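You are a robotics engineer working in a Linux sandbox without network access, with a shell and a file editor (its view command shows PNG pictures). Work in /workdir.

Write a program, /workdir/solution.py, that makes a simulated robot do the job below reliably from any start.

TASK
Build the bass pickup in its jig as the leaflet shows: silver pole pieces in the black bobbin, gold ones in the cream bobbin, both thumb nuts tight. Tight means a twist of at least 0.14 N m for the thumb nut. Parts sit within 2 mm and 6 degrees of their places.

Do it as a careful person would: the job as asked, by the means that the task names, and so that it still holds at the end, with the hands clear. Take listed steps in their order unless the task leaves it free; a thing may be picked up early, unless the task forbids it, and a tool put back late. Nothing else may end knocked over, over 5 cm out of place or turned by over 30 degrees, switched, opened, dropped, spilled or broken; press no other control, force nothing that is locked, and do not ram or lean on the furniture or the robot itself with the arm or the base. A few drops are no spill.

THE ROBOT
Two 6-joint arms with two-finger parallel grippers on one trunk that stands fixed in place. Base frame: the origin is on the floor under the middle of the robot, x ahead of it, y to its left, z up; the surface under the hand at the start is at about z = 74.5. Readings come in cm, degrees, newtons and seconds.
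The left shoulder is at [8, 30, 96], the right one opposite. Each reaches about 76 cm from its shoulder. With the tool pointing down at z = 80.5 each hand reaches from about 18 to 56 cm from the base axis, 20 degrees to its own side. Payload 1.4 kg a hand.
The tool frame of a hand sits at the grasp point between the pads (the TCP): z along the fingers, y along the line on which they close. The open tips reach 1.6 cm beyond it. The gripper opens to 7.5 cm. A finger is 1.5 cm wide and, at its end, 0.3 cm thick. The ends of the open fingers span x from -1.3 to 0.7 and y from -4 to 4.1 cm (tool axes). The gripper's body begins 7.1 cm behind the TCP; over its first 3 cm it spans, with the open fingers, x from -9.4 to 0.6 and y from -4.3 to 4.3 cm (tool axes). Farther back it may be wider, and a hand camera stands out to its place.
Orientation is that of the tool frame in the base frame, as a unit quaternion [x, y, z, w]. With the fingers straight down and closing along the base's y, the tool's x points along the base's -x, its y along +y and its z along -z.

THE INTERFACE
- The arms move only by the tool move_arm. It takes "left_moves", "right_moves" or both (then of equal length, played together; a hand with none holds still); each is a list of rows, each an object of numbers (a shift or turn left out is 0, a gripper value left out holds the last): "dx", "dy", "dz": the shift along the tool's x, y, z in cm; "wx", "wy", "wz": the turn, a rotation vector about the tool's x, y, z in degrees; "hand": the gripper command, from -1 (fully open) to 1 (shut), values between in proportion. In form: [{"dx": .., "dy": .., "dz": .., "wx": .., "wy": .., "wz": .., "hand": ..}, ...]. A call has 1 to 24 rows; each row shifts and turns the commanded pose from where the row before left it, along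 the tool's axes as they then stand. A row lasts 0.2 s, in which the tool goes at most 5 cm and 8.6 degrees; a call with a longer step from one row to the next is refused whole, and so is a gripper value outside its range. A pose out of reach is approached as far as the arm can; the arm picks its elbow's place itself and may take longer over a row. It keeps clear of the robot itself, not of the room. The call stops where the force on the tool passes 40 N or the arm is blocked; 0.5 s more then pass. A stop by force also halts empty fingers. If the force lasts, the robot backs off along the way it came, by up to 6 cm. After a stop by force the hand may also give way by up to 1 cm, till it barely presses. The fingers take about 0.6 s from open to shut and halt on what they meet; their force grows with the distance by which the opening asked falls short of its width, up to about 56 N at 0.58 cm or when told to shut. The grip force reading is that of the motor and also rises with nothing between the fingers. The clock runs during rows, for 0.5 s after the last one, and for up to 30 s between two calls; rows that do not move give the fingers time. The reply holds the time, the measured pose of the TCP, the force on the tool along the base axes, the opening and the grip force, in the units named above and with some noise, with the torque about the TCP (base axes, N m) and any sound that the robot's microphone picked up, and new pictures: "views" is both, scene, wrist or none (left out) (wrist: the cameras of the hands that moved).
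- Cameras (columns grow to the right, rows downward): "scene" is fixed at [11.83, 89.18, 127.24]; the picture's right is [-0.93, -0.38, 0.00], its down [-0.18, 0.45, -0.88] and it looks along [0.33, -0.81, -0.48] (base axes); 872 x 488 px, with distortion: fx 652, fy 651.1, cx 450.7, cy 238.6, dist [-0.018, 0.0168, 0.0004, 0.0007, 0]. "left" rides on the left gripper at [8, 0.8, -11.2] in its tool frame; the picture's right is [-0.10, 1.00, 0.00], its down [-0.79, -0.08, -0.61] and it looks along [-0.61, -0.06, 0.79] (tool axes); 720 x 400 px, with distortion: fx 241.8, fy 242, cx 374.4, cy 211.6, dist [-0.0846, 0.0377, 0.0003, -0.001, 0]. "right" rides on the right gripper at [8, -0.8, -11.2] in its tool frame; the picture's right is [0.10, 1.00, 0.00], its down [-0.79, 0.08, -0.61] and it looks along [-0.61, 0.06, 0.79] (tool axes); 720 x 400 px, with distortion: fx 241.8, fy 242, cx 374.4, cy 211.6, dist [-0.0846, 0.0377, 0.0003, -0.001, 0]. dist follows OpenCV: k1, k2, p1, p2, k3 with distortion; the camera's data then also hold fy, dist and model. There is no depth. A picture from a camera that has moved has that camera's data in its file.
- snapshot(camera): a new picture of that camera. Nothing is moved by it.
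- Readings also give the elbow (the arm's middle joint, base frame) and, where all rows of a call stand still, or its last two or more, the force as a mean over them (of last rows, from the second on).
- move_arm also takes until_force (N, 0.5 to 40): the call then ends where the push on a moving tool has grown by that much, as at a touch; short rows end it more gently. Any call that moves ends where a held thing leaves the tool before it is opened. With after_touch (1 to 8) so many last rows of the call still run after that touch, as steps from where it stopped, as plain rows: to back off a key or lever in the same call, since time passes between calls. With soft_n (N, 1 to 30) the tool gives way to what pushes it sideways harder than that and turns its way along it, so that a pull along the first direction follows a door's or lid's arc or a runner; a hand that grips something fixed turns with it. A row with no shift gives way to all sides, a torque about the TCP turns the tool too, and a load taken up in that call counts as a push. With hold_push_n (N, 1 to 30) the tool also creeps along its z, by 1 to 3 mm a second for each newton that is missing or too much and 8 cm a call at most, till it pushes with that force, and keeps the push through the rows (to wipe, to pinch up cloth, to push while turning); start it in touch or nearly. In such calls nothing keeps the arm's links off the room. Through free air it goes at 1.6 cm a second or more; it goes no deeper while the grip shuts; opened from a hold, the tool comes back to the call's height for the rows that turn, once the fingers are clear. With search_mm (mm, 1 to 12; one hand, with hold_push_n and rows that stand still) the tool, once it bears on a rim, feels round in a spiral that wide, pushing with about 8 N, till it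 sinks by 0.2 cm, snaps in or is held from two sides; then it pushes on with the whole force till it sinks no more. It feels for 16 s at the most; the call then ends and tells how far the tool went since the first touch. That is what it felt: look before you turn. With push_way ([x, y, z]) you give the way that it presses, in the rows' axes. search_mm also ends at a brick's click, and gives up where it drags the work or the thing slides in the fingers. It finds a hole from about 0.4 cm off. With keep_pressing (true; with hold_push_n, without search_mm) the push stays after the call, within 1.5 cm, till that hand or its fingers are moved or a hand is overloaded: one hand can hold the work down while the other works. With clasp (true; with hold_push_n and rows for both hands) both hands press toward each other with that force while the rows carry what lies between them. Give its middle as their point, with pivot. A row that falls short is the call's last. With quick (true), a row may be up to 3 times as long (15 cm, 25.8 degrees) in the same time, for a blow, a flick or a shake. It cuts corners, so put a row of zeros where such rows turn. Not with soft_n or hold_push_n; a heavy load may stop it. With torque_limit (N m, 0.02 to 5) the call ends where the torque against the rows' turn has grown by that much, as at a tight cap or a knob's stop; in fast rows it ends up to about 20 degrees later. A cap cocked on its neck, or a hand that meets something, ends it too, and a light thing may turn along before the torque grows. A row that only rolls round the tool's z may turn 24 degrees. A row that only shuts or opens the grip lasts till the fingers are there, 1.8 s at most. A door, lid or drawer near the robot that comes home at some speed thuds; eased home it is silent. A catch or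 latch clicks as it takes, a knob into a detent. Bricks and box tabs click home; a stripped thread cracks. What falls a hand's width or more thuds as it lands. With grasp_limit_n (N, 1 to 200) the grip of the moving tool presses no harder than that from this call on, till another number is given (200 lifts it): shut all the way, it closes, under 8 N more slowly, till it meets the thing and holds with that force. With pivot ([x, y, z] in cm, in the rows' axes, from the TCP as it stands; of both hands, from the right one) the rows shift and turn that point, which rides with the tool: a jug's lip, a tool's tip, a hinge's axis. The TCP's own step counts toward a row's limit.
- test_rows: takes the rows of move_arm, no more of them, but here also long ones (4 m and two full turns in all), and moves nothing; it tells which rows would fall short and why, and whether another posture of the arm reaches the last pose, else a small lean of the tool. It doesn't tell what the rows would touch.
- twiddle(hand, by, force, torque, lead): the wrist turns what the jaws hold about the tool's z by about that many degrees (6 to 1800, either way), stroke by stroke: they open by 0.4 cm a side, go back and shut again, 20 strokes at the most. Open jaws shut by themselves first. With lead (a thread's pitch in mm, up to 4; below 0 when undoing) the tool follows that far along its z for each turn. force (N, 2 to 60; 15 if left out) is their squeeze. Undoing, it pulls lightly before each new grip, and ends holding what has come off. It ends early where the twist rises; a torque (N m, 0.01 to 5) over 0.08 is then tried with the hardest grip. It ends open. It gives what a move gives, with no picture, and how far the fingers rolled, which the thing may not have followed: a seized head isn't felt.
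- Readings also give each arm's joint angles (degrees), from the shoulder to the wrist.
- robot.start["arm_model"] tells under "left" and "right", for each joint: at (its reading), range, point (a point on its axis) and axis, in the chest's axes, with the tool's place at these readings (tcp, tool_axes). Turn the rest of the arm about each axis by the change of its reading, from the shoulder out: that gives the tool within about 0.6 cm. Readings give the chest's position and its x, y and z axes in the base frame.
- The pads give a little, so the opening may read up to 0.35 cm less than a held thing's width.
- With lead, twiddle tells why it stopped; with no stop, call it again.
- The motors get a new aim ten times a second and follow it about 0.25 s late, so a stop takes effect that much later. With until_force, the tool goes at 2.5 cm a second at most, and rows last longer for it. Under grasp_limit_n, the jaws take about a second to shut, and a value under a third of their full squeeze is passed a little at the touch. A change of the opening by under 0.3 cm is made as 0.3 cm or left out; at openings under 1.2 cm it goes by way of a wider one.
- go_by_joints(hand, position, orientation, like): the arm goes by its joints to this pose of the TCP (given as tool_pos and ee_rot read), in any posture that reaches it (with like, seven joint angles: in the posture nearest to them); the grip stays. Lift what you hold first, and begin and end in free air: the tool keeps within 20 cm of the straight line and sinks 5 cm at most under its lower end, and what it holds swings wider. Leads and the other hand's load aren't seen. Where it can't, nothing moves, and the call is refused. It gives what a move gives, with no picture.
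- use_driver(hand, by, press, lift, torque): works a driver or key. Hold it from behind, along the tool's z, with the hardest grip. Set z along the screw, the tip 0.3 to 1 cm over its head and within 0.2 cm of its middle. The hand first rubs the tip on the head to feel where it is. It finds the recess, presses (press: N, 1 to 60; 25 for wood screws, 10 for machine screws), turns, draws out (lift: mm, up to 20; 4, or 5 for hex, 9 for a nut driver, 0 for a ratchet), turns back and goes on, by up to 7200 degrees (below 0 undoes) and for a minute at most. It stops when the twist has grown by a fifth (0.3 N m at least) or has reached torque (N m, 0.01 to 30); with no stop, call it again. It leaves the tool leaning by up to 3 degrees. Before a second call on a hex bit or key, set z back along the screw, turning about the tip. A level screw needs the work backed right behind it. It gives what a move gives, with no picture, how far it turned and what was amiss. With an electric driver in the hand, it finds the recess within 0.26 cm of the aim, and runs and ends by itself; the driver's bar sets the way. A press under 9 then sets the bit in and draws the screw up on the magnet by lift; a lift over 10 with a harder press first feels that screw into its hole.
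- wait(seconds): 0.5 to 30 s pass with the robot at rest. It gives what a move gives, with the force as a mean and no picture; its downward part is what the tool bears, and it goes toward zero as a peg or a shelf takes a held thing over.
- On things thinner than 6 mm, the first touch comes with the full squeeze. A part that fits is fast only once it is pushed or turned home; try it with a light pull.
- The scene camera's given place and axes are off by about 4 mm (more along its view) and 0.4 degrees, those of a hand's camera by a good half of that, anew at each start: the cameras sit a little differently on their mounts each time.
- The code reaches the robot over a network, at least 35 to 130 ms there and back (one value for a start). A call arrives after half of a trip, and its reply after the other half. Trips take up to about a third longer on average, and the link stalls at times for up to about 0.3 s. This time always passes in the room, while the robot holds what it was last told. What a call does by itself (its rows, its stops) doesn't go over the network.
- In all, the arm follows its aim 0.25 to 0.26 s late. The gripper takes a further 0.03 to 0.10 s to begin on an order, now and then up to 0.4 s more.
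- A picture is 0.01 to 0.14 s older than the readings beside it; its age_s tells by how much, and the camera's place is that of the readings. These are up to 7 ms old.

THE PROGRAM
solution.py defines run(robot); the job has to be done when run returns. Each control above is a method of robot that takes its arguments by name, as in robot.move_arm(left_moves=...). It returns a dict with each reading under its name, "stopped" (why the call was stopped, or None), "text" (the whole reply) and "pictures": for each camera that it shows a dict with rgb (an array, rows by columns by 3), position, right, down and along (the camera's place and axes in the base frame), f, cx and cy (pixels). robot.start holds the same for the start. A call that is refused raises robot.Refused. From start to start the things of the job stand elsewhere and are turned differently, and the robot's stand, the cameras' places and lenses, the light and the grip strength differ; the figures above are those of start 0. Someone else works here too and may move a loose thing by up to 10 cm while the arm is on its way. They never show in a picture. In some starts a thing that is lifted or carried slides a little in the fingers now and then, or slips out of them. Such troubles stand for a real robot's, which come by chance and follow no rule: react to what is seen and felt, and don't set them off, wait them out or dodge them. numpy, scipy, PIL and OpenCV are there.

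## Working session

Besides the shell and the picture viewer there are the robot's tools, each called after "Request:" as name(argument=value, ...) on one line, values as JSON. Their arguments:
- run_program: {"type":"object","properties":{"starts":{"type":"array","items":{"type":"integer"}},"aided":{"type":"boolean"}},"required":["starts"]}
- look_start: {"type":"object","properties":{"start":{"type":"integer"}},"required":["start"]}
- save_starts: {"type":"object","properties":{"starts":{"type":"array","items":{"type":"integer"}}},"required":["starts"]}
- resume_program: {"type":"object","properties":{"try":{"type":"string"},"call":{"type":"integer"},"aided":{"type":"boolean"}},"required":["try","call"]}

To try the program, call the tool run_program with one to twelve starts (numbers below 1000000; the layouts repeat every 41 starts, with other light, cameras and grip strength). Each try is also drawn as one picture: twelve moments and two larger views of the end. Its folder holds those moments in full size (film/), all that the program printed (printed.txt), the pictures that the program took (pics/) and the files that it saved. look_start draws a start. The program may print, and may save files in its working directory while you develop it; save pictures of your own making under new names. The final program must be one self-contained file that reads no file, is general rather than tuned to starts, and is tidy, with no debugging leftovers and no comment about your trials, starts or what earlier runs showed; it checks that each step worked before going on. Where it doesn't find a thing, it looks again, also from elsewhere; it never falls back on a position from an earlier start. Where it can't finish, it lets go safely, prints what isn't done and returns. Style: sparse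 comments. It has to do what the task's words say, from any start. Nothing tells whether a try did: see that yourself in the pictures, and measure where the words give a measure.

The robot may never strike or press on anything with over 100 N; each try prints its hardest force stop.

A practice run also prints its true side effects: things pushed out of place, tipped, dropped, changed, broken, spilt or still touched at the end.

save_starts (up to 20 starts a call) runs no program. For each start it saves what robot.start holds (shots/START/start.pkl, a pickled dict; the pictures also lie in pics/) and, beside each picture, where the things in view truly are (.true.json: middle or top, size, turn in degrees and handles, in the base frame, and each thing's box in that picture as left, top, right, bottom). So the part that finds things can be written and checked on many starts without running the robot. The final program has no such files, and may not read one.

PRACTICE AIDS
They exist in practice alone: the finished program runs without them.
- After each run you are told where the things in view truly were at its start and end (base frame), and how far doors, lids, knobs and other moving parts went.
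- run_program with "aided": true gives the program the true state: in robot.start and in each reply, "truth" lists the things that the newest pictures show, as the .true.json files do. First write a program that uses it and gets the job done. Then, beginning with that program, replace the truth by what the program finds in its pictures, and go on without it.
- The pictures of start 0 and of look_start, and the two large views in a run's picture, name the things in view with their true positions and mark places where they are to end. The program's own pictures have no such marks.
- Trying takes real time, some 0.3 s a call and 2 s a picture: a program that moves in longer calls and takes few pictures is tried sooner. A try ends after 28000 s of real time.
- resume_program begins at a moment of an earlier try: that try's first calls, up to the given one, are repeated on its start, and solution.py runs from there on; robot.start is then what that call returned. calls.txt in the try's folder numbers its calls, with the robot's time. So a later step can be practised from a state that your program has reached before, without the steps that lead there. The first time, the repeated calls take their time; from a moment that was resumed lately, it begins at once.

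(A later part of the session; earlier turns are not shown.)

Request:
run_program(starts=[91,93,95,99,104,112,119,121,122,147,130,127], aided=true)

```text
start 91: the program ran to its end; ended at 1671 s after 1221 calls; force stops 0; side effects: none; picture: runs/063_start91/film.png
truly, at the start (base frame, cm): wound bobbin middle [50.7, 29.0, 76.0], turned -97.0 degrees; pole piece middle [33.9, 19.5, 75.6], turned -75.0 degrees; pole piece middle [40.2, -22.2, 75.0], turned 0.0 degrees; pole piece middle [37.5, 20.3, 76.5], turned -19.0 degrees; pole piece middle [49.4, 19.7, 76.5], turned 32.0 degrees; wound bobbin middle [61.3, 17.6, 76.0], turned -147.0 degrees; pole piece middle [34.9, -2.4, 75.0], turned 90.0 degrees; pole piece middle [26.8, -11.0, 75.6], turned 53.0 degrees; pole piece middle [38.5, -3.7, 76.5], turned 117.0 degrees; pole piece middle [36.2, 38.3, 76.5], turned -165.0 degrees; bass pickup cover middle [61.7, -3.3, 76.4], turned -102.0 degrees; thumb nut middle [38.5, 10.4, 76.5], turned 20.0 degrees; thumb nut middle [46.7, -1.7, 76.5], turned 17.0 degrees; pickup baseplate middle [49.5, 10.0, 78.2], turned -90.0 degrees; pickup kit board middle [49.5, 10.0, 76.1], turned -90.0 degrees; piano eighth octave c key middle [62.6, -52.5, 72.7], slid to -0.0 (shut 0.0, open 1.0)
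truly, at the end (base frame, cm): pole piece middle [48.2, 7.1, 78.8], turned -57.0 degrees; pole piece middle [48.3, 12.8, 78.8], turned 175.0 degrees; pole piece middle [48.3, 10.9, 78.8], turned -124.0 degrees; pole piece middle [50.6, 9.0, 78.8], turned -101.0 degrees; pole piece middle [50.6, 12.8, 78.8], turned 101.0 degrees; pole piece middle [50.6, 10.9, 78.8], turned 143.0 degrees; bass pickup cover middle [49.4, 10.1, 78.7], turned -90.0 degrees; thumb nut middle [49.5, 3.9, 79.5], turned 25.0 degrees; thumb nut middle [49.5, 16.1, 79.5], turned 73.0 degrees; pickup baseplate middle [49.5, 10.0, 78.2], turned -90.0 degrees; pickup kit board middle [49.5, 10.0, 76.1], turned -91.0 degrees; pickup leaflet middle [77.9, 9.3, 87.8], turned -90.0 degrees; yellow band t-shirt middle [51.2, 60.8, 78.0], its own corners (two of the hem, then the upper outer ends) [[55.4, 63.4, 74.6], [51.5, 59.7, 74.6], [39.9, 63.5, 74.6], [48.2, 64.4, 74.6]], the middle of its top edge [48.1, 62.9, 80.3], 16% lying open
truly, parts that move: piano eighth octave c key slides from 0 (shut) to 10 (open) mm: -0 at the start, -0 to -0 on the way, -0 at the end
fitted 13 failures 1 calls 1185
probe left free -0.07 -0.13/0 -0.27/1 -0.34/1 -0.37/1 -0.33/1 -0.43/1 -0.30/1 -0.30/1 -0.16/1
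probe left free -0.06 -0.12/0 -0.38/0 -0.32/0 -0.31/0 -0.39/0 -0.36/1 -0.35/1 -0.36/3 -0.32/6

start 93: the program ran to its end; ended at 1458 s after 941 calls; force stops 0; side effects: none; picture: runs/063_start93/film.png
truly, at the start (base frame, cm): wound bobbin middle [38.3, 43.0, 76.0], turned 69.0 degrees; pole piece middle [45.5, 26.4, 76.5], turned 130.0 degrees; pole piece middle [36.7, -7.1, 76.5], turned 39.0 degrees; pole piece middle [42.2, 22.5, 76.5], turned 9.0 degrees; pole piece middle [40.0, 30.2, 76.5], turned -38.0 degrees; wound bobbin middle [58.5, 18.2, 76.0], turned 156.0 degrees; pole piece middle [40.4, -6.3, 76.5], turned 34.0 degrees; pole piece middle [30.7, 4.6, 75.6], turned -39.0 degrees; pole piece middle [41.0, -2.7, 76.5], turned -121.0 degrees; pole piece middle [33.0, 19.2, 75.6], turned 32.0 degrees; bass pickup cover middle [59.5, -0.8, 76.4], turned -14.0 degrees; thumb nut middle [47.4, 3.1, 76.5], turned 68.0 degrees; thumb nut middle [29.9, 14.2, 75.5], turned -27.0 degrees; pickup baseplate middle [49.5, 15.0, 78.2], turned -90.0 degrees; pickup kit board middle [49.5, 15.0, 76.1], turned -90.0 degrees; piano eighth octave c key middle [62.6, -47.5, 72.7], slid to -0.0 (shut 0.0, open 1.0)
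truly, at the end (base frame, cm): pole piece middle [50.6, 17.8, 78.8], turned -78.0 degrees; pole piece middle [50.6, 14.0, 78.8], turned 130.0 degrees; pole piece middle [50.6, 15.9, 78.8], turned 103.0 degrees; pole piece middle [50.6, 12.1, 78.8], turned -81.0 degrees; bass pickup cover middle [49.5, 15.0, 78.7], turned -90.0 degrees; thumb nut middle [49.5, 21.0, 79.5], turned 85.0 degrees; thumb nut middle [49.5, 8.8, 79.5], turned 48.0 degrees; pickup baseplate middle [49.5, 14.9, 78.2], turned -90.0 degrees; pickup kit board middle [49.5, 14.9, 76.1], turned -90.0 degrees; pickup leaflet middle [78.4, 14.6, 87.8], turned -90.0 degrees
truly, parts that move: piano eighth octave c key slides from 0 (shut) to 10 (open) mm: -0 at the start, -0 to -0 on the way, -0 at the end; piano seventh octave b key slides from 0 (shut) to 10 (open) mm: -0 at the start, -0 to -0 on the way, -0 at the end
fitted 13 failures 0 calls 905
probe left free -0.09 -0.12/0 -0.21/1 -0.31/1 -0.44/1 -0.38/1 -0.33/1 -0.38/1 -0.38/1 -0.33/2
probe left free -0.06 -0.09/0 -0.11/1 -0.31/1 -0.25/1 -0.32/1 -0.32/1 -0.30/1 -0.37/1 -0.51/3

start 95: the program ran to its end; ended at 1873 s after 1452 calls; force stops 0; side effects: none; picture: runs/063_start95/film.png
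truly, at the start (base frame, cm): wound bobbin middle [35.5, 7.9, 76.0], turned -180.0 degrees; pole piece middle [37.9, 30.4, 75.6], turned 84.0 degrees; pole piece middle [35.1, -11.7, 75.6], turned -88.0 degrees; pole piece middle [47.7, 29.9, 75.6], turned 33.0 degrees; pole piece middle [43.3, 29.0, 75.6], turned -176.0 degrees; wound bobbin middle [62.3, 4.8, 76.0], turned 105.0 degrees; pole piece middle [42.1, -13.7, 76.5], turned 110.0 degrees; pole piece middle [38.5, -33.5, 76.5], turned 81.0 degrees; pole piece middle [35.3, -28.0, 75.6], turned -33.0 degrees; pole piece middle [42.5, 5.5, 76.5], turned 33.0 degrees; bass pickup cover middle [53.3, -22.4, 76.4], turned 86.0 degrees; thumb nut middle [46.5, -27.6, 76.4], turned 23.0 degrees; thumb nut middle [38.5, -37.4, 75.8], turned -59.0 degrees; pickup baseplate middle [49.5, -5.0, 78.2], turned -90.0 degrees; pickup kit board middle [49.5, -5.0, 76.1], turned -90.0 degrees
truly, at the end (base frame, cm): pole piece middle [48.3, -7.9, 78.8], turned 165.0 degrees; pole piece middle [48.3, -6.0, 78.8], turned -59.0 degrees; pole piece middle [48.3, -4.1, 78.8], turned -60.0 degrees; pole piece middle [48.3, -2.2, 78.8], turned 11.0 degrees; pole piece middle [50.7, -6.0, 78.8], turned -144.0 degrees; pole piece middle [50.7, -2.2, 78.8], turned 146.0 degrees; pole piece middle [50.6, -4.1, 78.8], turned 35.0 degrees; pole piece middle [50.7, -7.9, 78.8], turned 38.0 degrees; bass pickup cover middle [49.4, -5.0, 78.7], turned 90.0 degrees; thumb nut middle [49.5, 1.0, 79.5], turned 75.0 degrees; thumb nut middle [49.5, -11.2, 79.5], turned 85.0 degrees; pickup baseplate middle [49.5, -5.1, 78.2], turned -90.0 degrees; pickup kit board middle [49.5, -5.1, 76.1], turned -90.0 degrees; pickup leaflet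 middle [76.9, -5.3, 87.8], turned -92.0 degrees; yellow band t-shirt middle [51.2, 45.8, 78.0], its own corners (two of the hem, then the upper outer ends) [[55.4, 48.4, 74.6], [51.5, 44.7, 74.6], [39.9, 48.5, 74.6], [48.2, 49.4, 74.6]], the middle of its top edge [48.0, 47.9, 80.3], 16% lying open
truly, parts that move: piano eighth octave c key slides from 0 (shut) to 10 (open) mm: -0 at the start, -0 to -0 on the way, -0 at the end
fitted 13 failures 1 calls 1411
probe right free -0.07 -0.09/0 -0.21/0 -0.29/0 -0.29/1 -0.32/1 -0.41/1 -0.34/1 -0.40/1 -0.36/1
  short [ 0.74 -0.27  0.48 -0.18 -0.28 -0.36] [-32.07  41.93  78.71  29.4  -14.29 -22.7 ]
probe left free 0.0 -0.15/0 -0.24/1 -0.26/1 -0.25/1 -0.29/1 -0.40/1 -0.37/2 -0.29/4 -0.34/7

start 99: the program ran to its end; ended at 1547 s after 1105 calls; force stops 0; side effects: none; picture: runs/063_start99/film.png
truly, at the start (base frame, cm): wound bobbin middle [27.1, 20.1, 75.1], turned -118.0 degrees; pole piece middle [39.5, 1.7, 76.5], turned 0.0 degrees; pole piece middle [38.6, -18.5, 76.5], turned 76.0 degrees; pole piece middle [42.7, -0.9, 76.5], turned 175.0 degrees; pole piece middle [36.3, 5.7, 76.5], turned -102.0 degrees; wound bobbin middle [57.1, 2.5, 76.0], turned 126.0 degrees; pole piece middle [29.3, -26.4, 75.6], turned 135.0 degrees; pole piece middle [39.4, -26.2, 76.5], turned -59.0 degrees; pole piece middle [36.9, -16.0, 76.5], turned -64.0 degrees; pole piece middle [36.2, 9.6, 76.5], turned -50.0 degrees; bass pickup cover middle [57.6, -20.3, 76.4], turned -2.0 degrees; thumb nut middle [49.1, -31.7, 76.5], turned 73.0 degrees; thumb nut middle [40.2, -10.9, 76.5], turned -71.0 degrees; pickup baseplate middle [49.5, -5.0, 78.2], turned -90.0 degrees; pickup kit board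 middle [49.5, -5.0, 76.1], turned -90.0 degrees; yellow band t-shirt middle [51.2, 45.8, 78.0], its own corners (two of the hem, then the upper outer ends) [[55.4, 48.4, 74.6], [51.5, 44.7, 74.6], [39.9, 48.5, 74.6], [48.2, 49.4, 74.6]], the middle of its top edge [48.0, 47.9, 80.3], 16% lying open
truly, at the end (base frame, cm): pole piece middle [48.2, -8.0, 78.8], turned -26.0 degrees; pole piece middle [48.3, -4.1, 78.8], turned 119.0 degrees; pole piece middle [48.3, -2.3, 78.8], turned -146.0 degrees; pole piece middle [48.2, -6.1, 78.8], turned -124.0 degrees; pole piece middle [50.6, -7.9, 78.8], turned -36.0 degrees; pole piece middle [50.6, -4.2, 78.8], turned -101.0 degrees; pole piece middle [50.6, -6.0, 78.8], turned -85.0 degrees; bass pickup cover middle [49.4, -5.0, 78.7], turned 90.0 degrees; thumb nut middle [49.4, 1.0, 79.5], turned 142.0 degrees; thumb nut middle [49.4, -11.2, 79.5], turned 121.0 degrees; pickup baseplate middle [49.4, -5.1, 78.2], turned -90.0 degrees; pickup kit board middle [49.4, -5.1, 76.1], turned -91.0 degrees; pickup leaflet middle [76.6, -8.7, 87.8], turned -93.0 degrees; yellow band t-shirt middle [51.2, 45.8, 78.0], its own corners (two of the hem, then the upper outer ends) [[55.4, 48.4, 74.6], [51.5, 44.7, 74.6], [39.9, 48.5, 74.6], [48.2, 49.4, 74.6]], the middle of its top edge [48.0, 47.9, 80.3], 16% lying open
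fitted 13 failures 1 calls 1065
probe right free -0.06 -0.16/0 -0.20/0 -0.20/1 -0.22/1 -0.21/1 -0.24/1 -0.31/1 -0.31/1 -0.43/1
probe left free -0.1 -0.14/0 -0.18/1 -0.23/1 -0.18/1 -0.24/1 -0.25/1 -0.28/1 -0.38/1 -0.50/3

start 104: the program ran to its end; ended at 2140 s after 1520 calls; force stops 0; side effects: none; picture: runs/063_start104/film.png
truly, at the start (base frame, cm): wound bobbin middle [50.7, 24.0, 76.0], turned -97.0 degrees; pole piece middle [34.8, 25.6, 75.0], turned 86.0 degrees; pole piece middle [36.3, -4.6, 76.5], turned 45.0 degrees; pole piece middle [38.9, 13.7, 76.5], turned 73.0 degrees; pole piece middle [31.9, 19.1, 75.6], turned -68.0 degrees; wound bobbin middle [59.1, 6.1, 76.0], turned -148.0 degrees; pole piece middle [38.5, -22.6, 76.5], turned -4.0 degrees; pole piece middle [44.2, -5.9, 76.5], turned -134.0 degrees; pole piece middle [36.3, -11.4, 76.5], turned 75.0 degrees; pole piece middle [38.8, 28.9, 76.5], turned -151.0 degrees; bass pickup cover middle [57.0, -15.0, 76.4], turned -95.0 degrees; thumb nut middle [47.8, -24.0, 76.4], turned -116.0 degrees; thumb nut middle [40.9, 1.7, 76.5], turned -88.0 degrees; pickup baseplate middle [49.5, 5.0, 78.2], turned -90.0 degrees; pickup kit board middle [49.5, 5.0, 76.1], turned -90.0 degrees; yellow band t-shirt middle [51.2, 55.8, 78.0], its own corners (two of the hem, then the upper outer ends) [[55.4, 58.4, 74.6], [51.5, 54.7, 74.6], [39.9, 58.5, 74.6], [48.2, 59.4, 74.6]], the middle of its top edge [48.0, 57.9, 80.3], 16% lying open
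truly, at the end (base frame, cm): wound bobbin middle [48.3, 5.0, 78.3], turned -90.0 degrees; pole piece middle [48.3, 7.8, 78.8], turned -169.0 degrees; pole piece middle [48.3, 5.9, 78.8], turned 124.0 degrees; pole piece middle [48.3, 4.0, 78.8], turned -50.0 degrees; pole piece middle [48.3, 2.1, 78.8], turned 107.0 degrees; wound bobbin middle [50.6, 4.9, 78.3], turned -90.0 degrees; pole piece middle [50.7, 4.0, 78.8], turned 56.0 degrees; pole piece middle [50.6, 2.1, 78.8], turned -129.0 degrees; pole piece middle [50.7, 7.8, 78.8], turned -124.0 degrees; pole piece middle [50.6, 5.9, 78.8], turned -11.0 degrees; bass pickup cover middle [49.5, 5.0, 78.7], turned -90.0 degrees; thumb nut middle [49.4, -1.1, 79.5], turned 13.0 degrees; pickup baseplate middle [49.5, 5.0, 78.2], turned -90.0 degrees; pickup kit board middle [49.5, 5.0, 76.1], turned -91.0 degrees; pickup leaflet middle [77.3, 4.8, 87.8], turned -88.0 degrees
truly, parts that move: piano eighth octave c key slides from 0 (shut) to 10 (open) mm: -0 at the start, -0 to -0 on the way, -0 at the end
fitted 13 failures 5 calls 1484
probe left free -0.12 -0.11/0 -0.24/0 -0.40/1 -0.47/1 -0.46/1 -0.48/1 -0.44/2 -0.45/4 -0.49/7
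probe left free -0.06 -0.24/0 -0.30/0 -0.36/0 -0.39/0 -0.37/0 -0.35/1 -0.33/1 -0.49/1 -0.30/1

start 112: the program ran to its end; ended at 1202 s after 837 calls; force stops 0; side effects: none; picture: runs/063_start112/film.png
truly, at the start (base frame, cm): wound bobbin middle [33.5, 26.1, 75.7], turned -125.0 degrees; pole piece middle [38.5, 45.6, 76.5], turned 27.0 degrees; pole piece middle [43.0, 6.7, 76.5], turned -25.0 degrees; pole piece middle [38.6, 49.7, 75.6], turned -53.0 degrees; pole piece middle [45.7, 28.4, 76.5], turned -85.0 degrees; wound bobbin middle [53.6, 24.8, 76.0], turned 3.0 degrees; pole piece middle [29.6, 6.6, 75.6], turned 69.0 degrees; pole piece middle [25.8, 6.3, 75.6], turned 19.0 degrees; pole piece middle [37.2, 3.1, 76.5], turned -17.0 degrees; pole piece middle [31.2, 35.5, 75.6], turned -38.0 degrees; bass pickup cover middle [58.7, 8.6, 76.4], turned 100.0 degrees; thumb nut middle [38.5, -19.9, 75.6], turned 30.0 degrees; thumb nut middle [40.2, 15.9, 76.5], turned -50.0 degrees; pickup baseplate middle [49.5, 15.0, 78.2], turned -90.0 degrees; pickup kit board middle [49.5, 15.0, 76.1], turned -90.0 degrees; yellow band t-shirt middle [51.2, 65.8, 78.0], its own corners (two of the hem, then the upper outer ends) [[55.4, 68.4, 74.6], [51.5, 64.7, 74.6], [39.9, 68.5, 74.6], [48.2, 69.4, 74.6]], the middle of its top edge [48.1, 67.9, 80.3], 16% lying open
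truly, at the end (base frame, cm): pole piece middle [48.2, 14.0, 78.8], turned 174.0 degrees; pole piece middle [48.3, 17.7, 78.8], turned -145.0 degrees; pole piece middle [48.2, 15.8, 78.8], turned -169.0 degrees; pole piece middle [48.2, 12.1, 78.8], turned -170.0 degrees; pole piece middle [50.6, 13.9, 78.8], turned 159.0 degrees; pole piece middle [50.7, 17.7, 78.8], turned 101.0 degrees; pole piece middle [50.6, 15.8, 78.8], turned 5.0 degrees; pole piece middle [50.6, 12.0, 78.8], turned -124.0 degrees; bass pickup cover middle [49.4, 14.9, 78.7], turned 89.0 degrees; thumb nut middle [37.7, 11.4, 76.9], turned 130.0 degrees; thumb nut middle [49.4, 8.8, 79.5], turned 113.0 degrees; yellow band t-shirt middle [51.2, 65.8, 78.0], its own corners (two of the hem, then the upper outer ends) [[55.4, 68.4, 74.6], [51.5, 64.7, 74.6], [39.9, 68.5, 74.6], [48.2, 69.4, 74.6]], the middle of its top edge [48.1, 67.9, 80.3], 16% lying open; pickup baseplate middle [49.4, 14.9, 78.2], turned -91.0 degrees
truly, parts that move: piano eighth octave c key slides from 0 (shut) to 10 (open) mm: -0 at the start, -0 to -0 on the way, -0 at the end; piano seventh octave b key slides from 0 (shut) to 10 (open) mm: -0 at the start, -0 to -0 on the way, -0 at the end
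fitted 12 failures 6 calls 837

start 119: the program ran to its end; ended at 1518 s after 1064 calls; force stops 0; side effects: none; picture: runs/063_start119/film.png
truly, at the start (base frame, cm): wound bobbin middle [35.2, 26.8, 75.9], turned -3.0 degrees; pole piece middle [41.5, 50.5, 75.6], turned -45.0 degrees; pole piece middle [36.4, -5.4, 76.5], turned -80.0 degrees; pole piece middle [46.9, 25.8, 76.5], turned 60.0 degrees; pole piece middle [35.5, 39.6, 75.6], turned -48.0 degrees; wound bobbin middle [57.8, 15.2, 76.0], turned -116.0 degrees; pole piece middle [37.1, -2.0, 76.5], turned 57.0 degrees; pole piece middle [37.5, -13.1, 76.5], turned -167.0 degrees; pole piece middle [43.5, 7.8, 76.5], turned 147.0 degrees; pole piece middle [38.4, 48.3, 75.6], turned 4.0 degrees; bass pickup cover middle [57.4, 2.7, 76.4], turned 178.0 degrees; thumb nut middle [36.5, 12.5, 76.5], turned 142.0 degrees; thumb nut middle [49.4, -5.3, 76.5], turned -46.0 degrees; pickup baseplate middle [49.5, 15.0, 78.2], turned -90.0 degrees; pickup kit board middle [49.5, 15.0, 76.1], turned -90.0 degrees
truly, at the end (base frame, cm): pole piece middle [48.3, 15.9, 78.8], turned 146.0 degrees; pole piece middle [48.3, 17.7, 78.8], turned -12.0 degrees; pole piece middle [50.7, 15.8, 78.8], turned -56.0 degrees; pole piece middle [50.6, 13.9, 78.8], turned -145.0 degrees; pole piece middle [50.6, 17.7, 78.8], turned 101.0 degrees; bass pickup cover middle [49.5, 15.0, 78.7], turned 90.0 degrees; thumb nut middle [49.4, 8.8, 79.5], turned 78.0 degrees; thumb nut middle [49.5, 21.0, 79.5], turned 69.0 degrees; pickup baseplate middle [49.5, 14.9, 78.2], turned -90.0 degrees; pickup kit board middle [49.5, 14.9, 76.1], turned -91.0 degrees; pickup leaflet middle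 [77.2, 12.6, 87.8], turned -90.0 degrees; yellow band t-shirt middle [51.2, 65.8, 78.0], its own corners (two of the hem, then the upper outer ends) [[55.4, 68.4, 74.6], [51.5, 64.7, 74.6], [39.9, 68.5, 74.6], [48.2, 69.4, 74.6]], the middle of its top edge [48.1, 67.9, 80.3], 16% lying open
truly, parts that move: piano eighth octave c key slides from 0 (shut) to 10 (open) mm: -0 at the start, -0 to -0 on the way, -0 at the end
fitted 13 failures 0 calls 1028
probe left free -0.09 -0.17/0 -0.24/1 -0.31/1 -0.39/1 -0.27/1 -0.33/1 -0.39/1 -0.43/2 -0.36/2
probe left free -0.02 -0.15/0 -0.22/0 -0.34/1 -0.28/1 -0.29/2 -0.30/3 -0.24/4 -0.27/6 -0.23/9

start 121: the program ran to its end; ended at 1494 s after 1016 calls; force stops 0; side effects: none; picture: runs/063_start121/film.png
truly, at the start (base frame, cm): wound bobbin middle [36.3, 3.4, 76.0], turned 160.0 degrees; pole piece middle [51.8, 6.4, 76.5], turned -162.0 degrees; pole piece middle [36.7, -17.3, 76.5], turned 103.0 degrees; pole piece middle [31.7, 14.1, 75.6], turned -126.0 degrees; pole piece middle [38.3, 28.9, 75.6], turned -60.0 degrees; wound bobbin middle [58.5, 2.4, 76.0], turned 133.0 degrees; pole piece middle [40.6, -33.2, 76.5], turned 29.0 degrees; pole piece middle [32.2, -22.5, 75.6], turned -3.0 degrees; pole piece middle [36.7, -27.4, 76.5], turned -1.0 degrees; pole piece middle [46.2, 4.5, 76.5], turned -43.0 degrees; bass pickup cover middle [59.4, -24.0, 76.4], turned -11.0 degrees; thumb nut middle [34.2, -7.0, 75.6], turned -32.0 degrees; thumb nut middle [48.8, -21.2, 76.5], turned -29.0 degrees; pickup baseplate middle [49.5, -5.0, 78.2], turned -90.0 degrees; pickup kit board middle [49.5, -5.0, 76.1], turned -90.0 degrees
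truly, at the end (base frame, cm): pole piece middle [48.3, -2.2, 78.8], turned 118.0 degrees; pole piece middle [48.2, -6.0, 78.8], turned 170.0 degrees; pole piece middle [48.3, -4.1, 78.8], turned 178.0 degrees; pole piece middle [48.2, -7.9, 78.8], turned 11.0 degrees; pole piece middle [50.7, -2.2, 78.8], turned 102.0 degrees; pole piece middle [50.6, -4.1, 78.8], turned -40.0 degrees; pole piece middle [50.6, -6.0, 78.8], turned 30.0 degrees; pole piece middle [50.7, -7.9, 78.8], turned -70.0 degrees; bass pickup cover middle [49.5, -5.0, 78.7], turned 90.0 degrees; thumb nut middle [49.4, -11.2, 79.5], turned -7.0 degrees; thumb nut middle [49.5, 1.0, 79.5], turned 147.0 degrees; pickup baseplate middle [49.4, -5.1, 78.2], turned -90.0 degrees; pickup kit board middle [49.4, -5.1, 76.1], turned -91.0 degrees; pickup leaflet middle [76.0, 2.9, 87.8], turned -92.0 degrees; yellow band t-shirt middle [51.2, 45.8, 78.0], its own corners (two of the hem, then the upper outer ends) [[55.4, 48.4, 74.6], [51.5, 44.7, 74.6], [39.9, 48.5, 74.6], [48.2, 49.4, 74.6]], the middle of its top edge [48.0, 47.9, 80.3], 16% lying open
truly, parts that move: piano eighth octave c key slides from 0 (shut) to 10 (open) mm: -0 at the start, -0 to -0 on the way, -0 at the end
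fitted 13 failures 0 calls 976
probe right free -0.07 -0.21/0 -0.24/0 -0.27/0 -0.37/0 -0.33/1 -0.45/1 -0.40/1 -0.43/1 -0.35/1
probe left free -0.12 -0.17/0 -0.26/1 -0.29/1 -0.30/1 -0.25/1 -0.27/1 -0.25/1 -0.26/1 -0.20/1

start 122: the program ran to its end; ended at 1407 s after 984 calls; force stops 0; side effects: none; picture: runs/063_start122/film.png
truly, at the start (base frame, cm): wound bobbin middle [33.7, 25.4, 75.7], turned -167.0 degrees; pole piece middle [37.9, 12.3, 76.5], turned -40.0 degrees; pole piece middle [39.5, -7.9, 76.5], turned 48.0 degrees; pole piece middle [27.1, 15.3, 75.6], turned 10.0 degrees; pole piece middle [41.0, 23.6, 76.5], turned -84.0 degrees; wound bobbin middle [64.1, 22.1, 75.8], turned 110.0 degrees; pole piece middle [36.9, -21.4, 76.5], turned -121.0 degrees; pole piece middle [39.3, -18.9, 76.5], turned 74.0 degrees; pole piece middle [36.2, -12.3, 76.5], turned -60.0 degrees; pole piece middle [32.3, 42.8, 75.6], turned 6.0 degrees; bass pickup cover middle [60.5, -0.2, 76.4], turned 104.0 degrees; thumb nut middle [32.6, 0.7, 75.5], turned 63.0 degrees; thumb nut middle [46.2, -25.1, 76.5], turned 179.0 degrees; pickup baseplate middle [49.5, 5.0, 78.2], turned -90.0 degrees; pickup kit board middle [49.5, 5.0, 76.1], turned -90.0 degrees; yellow band t-shirt middle [51.2, 55.8, 78.0], its own corners (two of the hem, then the upper outer ends) [[55.4, 58.5, 74.6], [51.4, 54.8, 74.6], [39.9, 58.5, 74.6], [48.2, 59.4, 74.6]], the middle of its top edge [48.0, 57.9, 80.3], 16% lying open
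truly, at the end (base frame, cm): pole piece middle [48.3, 4.0, 78.8], turned 114.0 degrees; pole piece middle [48.3, 7.8, 78.8], turned -11.0 degrees; pole piece middle [48.3, 2.1, 78.8], turned -76.0 degrees; pole piece middle [48.3, 5.9, 78.8], turned -132.0 degrees; pole piece middle [50.7, 7.9, 78.8], turned -169.0 degrees; bass pickup cover middle [49.4, 5.1, 78.7], turned 90.0 degrees; thumb nut middle [49.5, -1.1, 79.5], turned -27.0 degrees; thumb nut middle [49.5, 11.1, 79.5], turned 58.0 degrees; pickup baseplate middle [49.5, 5.0, 78.2], turned -90.0 degrees; pickup kit board middle [49.5, 5.0, 76.1], turned -90.0 degrees; pickup leaflet middle [78.0, 5.0, 87.8], turned -90.0 degrees; yellow band t-shirt middle [51.2, 55.8, 78.0], its own corners (two of the hem, then the upper outer ends) [[55.4, 58.5, 74.6], [51.4, 54.8, 74.6], [39.9, 58.5, 74.6], [48.2, 59.4, 74.6]], the middle of its top edge [48.0, 57.9, 80.3], 16% lying open
truly, parts that move: piano eighth octave c key slides from 0 (shut) to 10 (open) mm: -0 at the start, -0 to -0 on the way, -0 at the end
fitted 13 failures 0 calls 944
probe right free -0.07 -0.15/0 -0.21/0 -0.22/0 -0.36/0 -0.22/1 -0.23/1 -0.19/1 -0.22/1 -0.13/1
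probe left free -0.05 -0.11/0 -0.24/0 -0.33/0 -0.40/0 -0.36/1 -0.28/1 -0.25/1 -0.30/1 -0.26/1

start 147: the program ran to its end; ended at 1637 s after 1237 calls; force stops 0; side effects: none; picture: runs/063_start147/film.png
truly, at the start (base frame, cm): wound bobbin middle [36.8, 21.3, 75.1], turned 86.0 degrees; pole piece middle [51.4, 39.0, 75.6], turned -77.0 degrees; pole piece middle [54.0, -4.5, 76.5], turned -84.0 degrees; pole piece middle [49.7, 16.6, 76.5], turned -8.0 degrees; pole piece middle [49.8, 10.7, 76.5], turned -16.0 degrees; wound bobbin middle [71.9, 14.0, 76.0], turned 141.0 degrees; pole piece middle [46.2, -20.3, 76.5], turned 92.0 degrees; pole piece middle [50.0, -2.6, 76.5], turned 124.0 degrees; pole piece middle [45.0, -12.5, 75.6], turned -5.0 degrees; pole piece middle [49.6, 13.3, 76.5], turned -124.0 degrees; bass pickup cover middle [67.0, -15.0, 76.4], turned -95.0 degrees; thumb nut middle [47.7, -28.1, 75.5], turned -98.0 degrees; thumb nut middle [59.0, -19.9, 76.5], turned 24.0 degrees; pickup baseplate middle [59.5, 5.0, 78.2], turned -90.0 degrees; pickup kit board middle [59.5, 5.0, 76.1], turned -90.0 degrees
truly, at the end (base frame, cm): pole piece middle [58.3, 2.2, 78.8], turned -103.0 degrees; pole piece middle [58.3, 7.8, 78.8], turned -99.0 degrees; pole piece middle [58.3, 5.9, 78.8], turned -138.0 degrees; pole piece middle [58.3, 4.0, 78.8], turned -116.0 degrees; pole piece middle [60.6, 2.2, 78.8], turned 33.0 degrees; pole piece middle [60.7, 5.9, 78.8], turned 101.0 degrees; pole piece middle [60.6, 4.0, 78.8], turned -11.0 degrees; pole piece middle [60.7, 7.8, 78.8], turned 146.0 degrees; bass pickup cover middle [59.4, 5.0, 78.7], turned -90.0 degrees; thumb nut middle [59.5, 11.0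, 79.5], turned 37.0 degrees; thumb nut middle [59.4, -1.2, 79.5], turned 10.0 degrees; pickup baseplate middle [59.4, 4.9, 78.2], turned -90.0 degrees; pickup kit board middle [59.4, 4.9, 76.1], turned -90.0 degrees; pickup leaflet middle [87.3, 5.0, 87.8], turned -90.0 degrees; yellow band t-shirt middle [61.2, 55.8, 78.0], its own corners (two of the hem, then the upper outer ends) [[65.4, 58.4, 74.6], [61.5, 54.7, 74.6], [49.9, 58.5, 74.6], [58.2, 59.4, 74.6]], the middle of its top edge [58.0, 57.9, 80.3], 16% lying open
truly, parts that move: piano eighth octave c key slides from 0 (shut) to 10 (open) mm: -0 at the start, -0 to -0 on the way, -0 at the end; piano seventh octave g key slides from 0 (shut) to 10 (open) mm: -0 at the start, -0 to -0 on the way, -0 at the end
fitted 13 failures 3 calls 1201
probe left free -0.14 -0.36/0 -0.24/1 -0.47/1 -0.31/1 -0.35/1 -0.45/1 -0.35/1 -0.40/1 -0.25/1
probe left free -0.06 -0.17/0 -0.33/0 -0.33/1 -0.32/1 -0.35/1 -0.31/1 -0.36/1 -0.36/1 -0.26/1

start 130: the program ran to its end; ended at 1905 s after 1419 calls; force stops 0; side effects: none; picture: runs/063_start130/film.png
truly, at the start (base frame, cm): wound bobbin middle [42.9, 9.0, 76.0], turned -161.0 degrees; pole piece middle [46.5, 16.4, 76.5], turned 176.0 degrees; pole piece middle [44.2, -22.3, 76.5], turned -176.0 degrees; pole piece middle [44.5, 31.9, 76.5], turned -132.0 degrees; pole piece middle [52.0, 39.4, 75.6], turned 114.0 degrees; wound bobbin middle [64.4, 10.8, 76.0], turned -158.0 degrees; pole piece middle [42.6, -9.4, 76.5], turned -167.0 degrees; pole piece middle [42.0, -4.7, 76.5], turned 80.0 degrees; pole piece middle [43.5, -15.3, 76.5], turned -75.0 degrees; pole piece middle [40.0, 18.8, 75.6], turned 88.0 degrees;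 bass pickup cover middle [63.4, -1.4, 76.4], turned 82.0 degrees; thumb nut middle [54.2, -11.5, 76.9], turned -90.0 degrees; thumb nut middle [52.3, -21.1, 76.5], turned 81.0 degrees; pickup baseplate middle [54.5, 5.0, 78.2], turned -90.0 degrees; pickup kit board middle [54.5, 5.0, 76.1], turned -90.0 degrees
truly, at the end (base frame, cm): pole piece middle [53.2, 7.8, 78.8], turned 34.0 degrees; pole piece middle [53.2, 4.0, 78.8], turned -172.0 degrees; pole piece middle [53.2, 5.9, 78.8], turned 72.0 degrees; pole piece middle [53.2, 2.1, 78.8], turned 59.0 degrees; pole piece middle [55.6, 4.0, 78.8], turned 146.0 degrees; pole piece middle [55.6, 7.8, 78.8], turned 124.0 degrees; pole piece middle [55.6, 5.9, 78.8], turned -68.0 degrees; pole piece middle [55.6, 2.1, 78.8], turned 101.0 degrees; bass pickup cover middle [54.4, 5.0, 78.7], turned 90.0 degrees; thumb nut middle [54.4, -1.2, 79.5], turned 174.0 degrees; thumb nut middle [54.4, 11.0, 79.5], turned 173.0 degrees; pickup baseplate middle [54.4, 4.9, 78.2], turned -90.0 degrees; pickup kit board middle [54.4, 4.9, 76.1], turned -90.0 degrees; pickup leaflet middle [81.5, 10.1, 87.8], turned -87.0 degrees; yellow band t-shirt middle [56.2, 55.8, 78.0], its own corners (two of the hem, then the upper outer ends) [[60.4, 58.4, 74.6], [56.5, 54.7, 74.6], [44.9, 58.5, 74.6], [53.2, 59.4, 74.6]], the middle of its top edge [53.0, 57.9, 80.3], 16% lying open
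truly, parts that move: piano eighth octave c key slides from 0 (shut) to 10 (open) mm: -0 at the start, -0 to -0 on the way, -0 at the end; piano seventh octave b key slides from 0 (shut) to 10 (open) mm: -0 at the start, -0 to -0 on the way, -0 at the end; piano seventh octave a key slides from 0 (shut) to 10 (open) mm: -0 at the start, -0 to -0 on the way, -0 at the end
fitted 13 failures 1 calls 1378
probe right free -0.09 -0.14/0 -0.20/1 -0.31/1 -0.24/1 -0.24/1 -0.24/1 -0.23/1 -0.36/1 -0.22/1
  short [-0.37 -0.3  -0.25  0.05 -0.36  0.03] [-18.52  43.81  89.69  14.09  -9.61 -14.  ]
probe left free 0.01 -0.23/0 -0.50/1 -0.39/1 -0.38/1 -0.52/1 -0.35/1 -0.31/1 -0.41/2 -0.36/2

start 127: the program ran to its end; ended at 2148 s after 1557 calls; force stops 0; side effects: none; picture: runs/063_start127/film.png
truly, at the start (base frame, cm): wound bobbin middle [36.9, 18.5, 75.1], turned 74.0 degrees; pole piece middle [50.1, 17.6, 76.5], turned 116.0 degrees; pole piece middle [50.0, -9.8, 76.5], turned -54.0 degrees; pole piece middle [50.9, 35.0, 76.5], turned 107.0 degrees; pole piece middle [48.5, 39.3, 75.6], turned -161.0 degrees; wound bobbin middle [74.9, 14.6, 75.1], turned -91.0 degrees; pole piece middle [47.6, -25.0, 76.5], turned 12.0 degrees; pole piece middle [49.8, -19.5, 76.5], turned 112.0 degrees; pole piece middle [47.3, -11.6, 76.5], turned 25.0 degrees; pole piece middle [56.4, 15.9, 76.5], turned -161.0 degrees; bass pickup cover middle [68.4, -10.0, 76.4], turned 172.0 degrees; thumb nut middle [43.7, 4.0, 75.6], turned -26.0 degrees; thumb nut middle [57.2, -15.4, 76.5], turned -52.0 degrees; pickup baseplate middle [59.5, 5.0, 78.2], turned -90.0 degrees; pickup kit board middle [59.5, 5.0, 76.1], turned -90.0 degrees
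truly, at the end (base frame, cm): pole piece middle [58.3, 7.8, 78.8], turned -9.0 degrees; pole piece middle [58.3, 4.0, 78.8], turned -48.0 degrees; pole piece middle [58.3, 2.1, 78.8], turned 55.0 degrees; pole piece middle [58.3, 5.9, 78.8], turned 130.0 degrees; pole piece middle [60.7, 5.9, 78.8], turned -55.0 degrees; pole piece middle [60.7, 2.1, 78.8], turned 36.0 degrees; pole piece middle [60.7, 7.8, 78.8], turned 34.0 degrees; pole piece middle [60.7, 4.0, 78.8], turned -138.0 degrees; bass pickup cover middle [59.5, 5.0, 78.7], turned -89.0 degrees; thumb nut middle [59.5, 11.0, 79.5], turned 95.0 degrees; thumb nut middle [59.5, -1.2, 79.5], turned 162.0 degrees; pickup baseplate middle [59.5, 4.9, 78.2], turned -90.0 degrees; pickup kit board middle [59.5, 4.9, 76.1], turned -90.0 degrees; pickup leaflet middle [88.4, 8.4, 87.8], turned -91.0 degrees; yellow band t-shirt middle [61.2, 55.8, 78.0], its own corners (two of the hem, then the upper outer ends) [[65.4, 58.4, 74.6], [61.5, 54.7, 74.6], [49.9, 58.5, 74.6], [58.2, 59.4, 74.6]], the middle of its top edge [58.0, 57.9, 80.3], 16% lying open
truly, parts that move: piano eighth octave c key slides from 0 (shut) to 10 (open) mm: -0 at the start, -0 to -0 on the way, -0 at the end; piano seventh octave b key slides from 0 (shut) to 10 (open) mm: -0 at the start, -0 to -0 on the way, -0 at the end; piano seventh octave a key slides from 0 (shut) to 10 (open) mm: -0 at the start, -0 to -0 on the way, -0 at the end
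fitted 13 failures 1 calls 1517
probe right free -0.07 -0.16/0 -0.33/0 -0.29/0 -0.24/0 -0.34/1 -0.30/1 -0.36/1 -0.46/1 -0.43/1
probe left free 0.0 -0.17/0 -0.23/0 -0.32/0 -0.28/0 -0.36/1 -0.38/1 -0.19/2 -0.29/4 -0.35/7
```

```bash
cd /workdir; ./lg 063 "Trying|!!|Error|Refused|way to|<<< .*False" 130 | head -60; wc -l src/*.py
```

```text
== 063_start104
Trying again: the pole will not go on
Trying again: the pole is not where it was
Trying again: the pole is not where it was
Trying again: the cover cannot be reached
Trying again: the nut is not where it was
== 063_start112
!! stopped stopped in row 4 (left hand): the held thing left the tool; the commanded pose is now the measured one 772
Trying again: stopped in row 4 (left hand): the held thing left the tool; the commanded pose is now the measured one
Trying again: the nut is out of the hands' reach
Trying again: the nut is out of the hands' reach
Trying again: the nut is out of the hands' reach
Trying again: the nut is out of the hands' reach
Trying again: the nut is out of the hands' reach
<<< thumb nut 2 False call 836 t 1194 cpu 119 23:41
== 063_start119
== 063_start121
== 063_start122
== 063_start127
Trying again: the pole will not go on
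== 063_start130
Trying again: the pole will not go on
== 063_start147
Trying again: the bobbin is not where it was
Trying again: the part slipped out
!! stopped stopped in row 1 (left hand): the held thing left the tool; the commanded pose is now the measured one 153
!! stopped stopped in row 3 (left hand): the held thing left the tool; the commanded pose is now the measured one 969
Trying again: stopped in row 3 (left hand): the held thing left the tool; the commanded pose is now the measured one
== 063_start91
Trying again: the pole will not go on
== 063_start93
== 063_start95
Trying again: the pole will not go on
== 063_start99
Trying again: the pole cannot be reached
   258 src/arm.py
   402 src/bench.py
    89 src/board.py
    36 src/build.py
    44 src/cam.py
    22 src/clear.py
    28 src/dbg.py
   227 src/detect.py
    47 src/dev.py
   114 src/edges.py
   363 src/job.py
    80 src/kin.py
    17 src/mont.py
   179 src/plan.py
    12 src/rect.py
    98 src/rig.py
    81 src/room.py
   204 src/shapes.py
    83 src/xp.py
  2384 total
```

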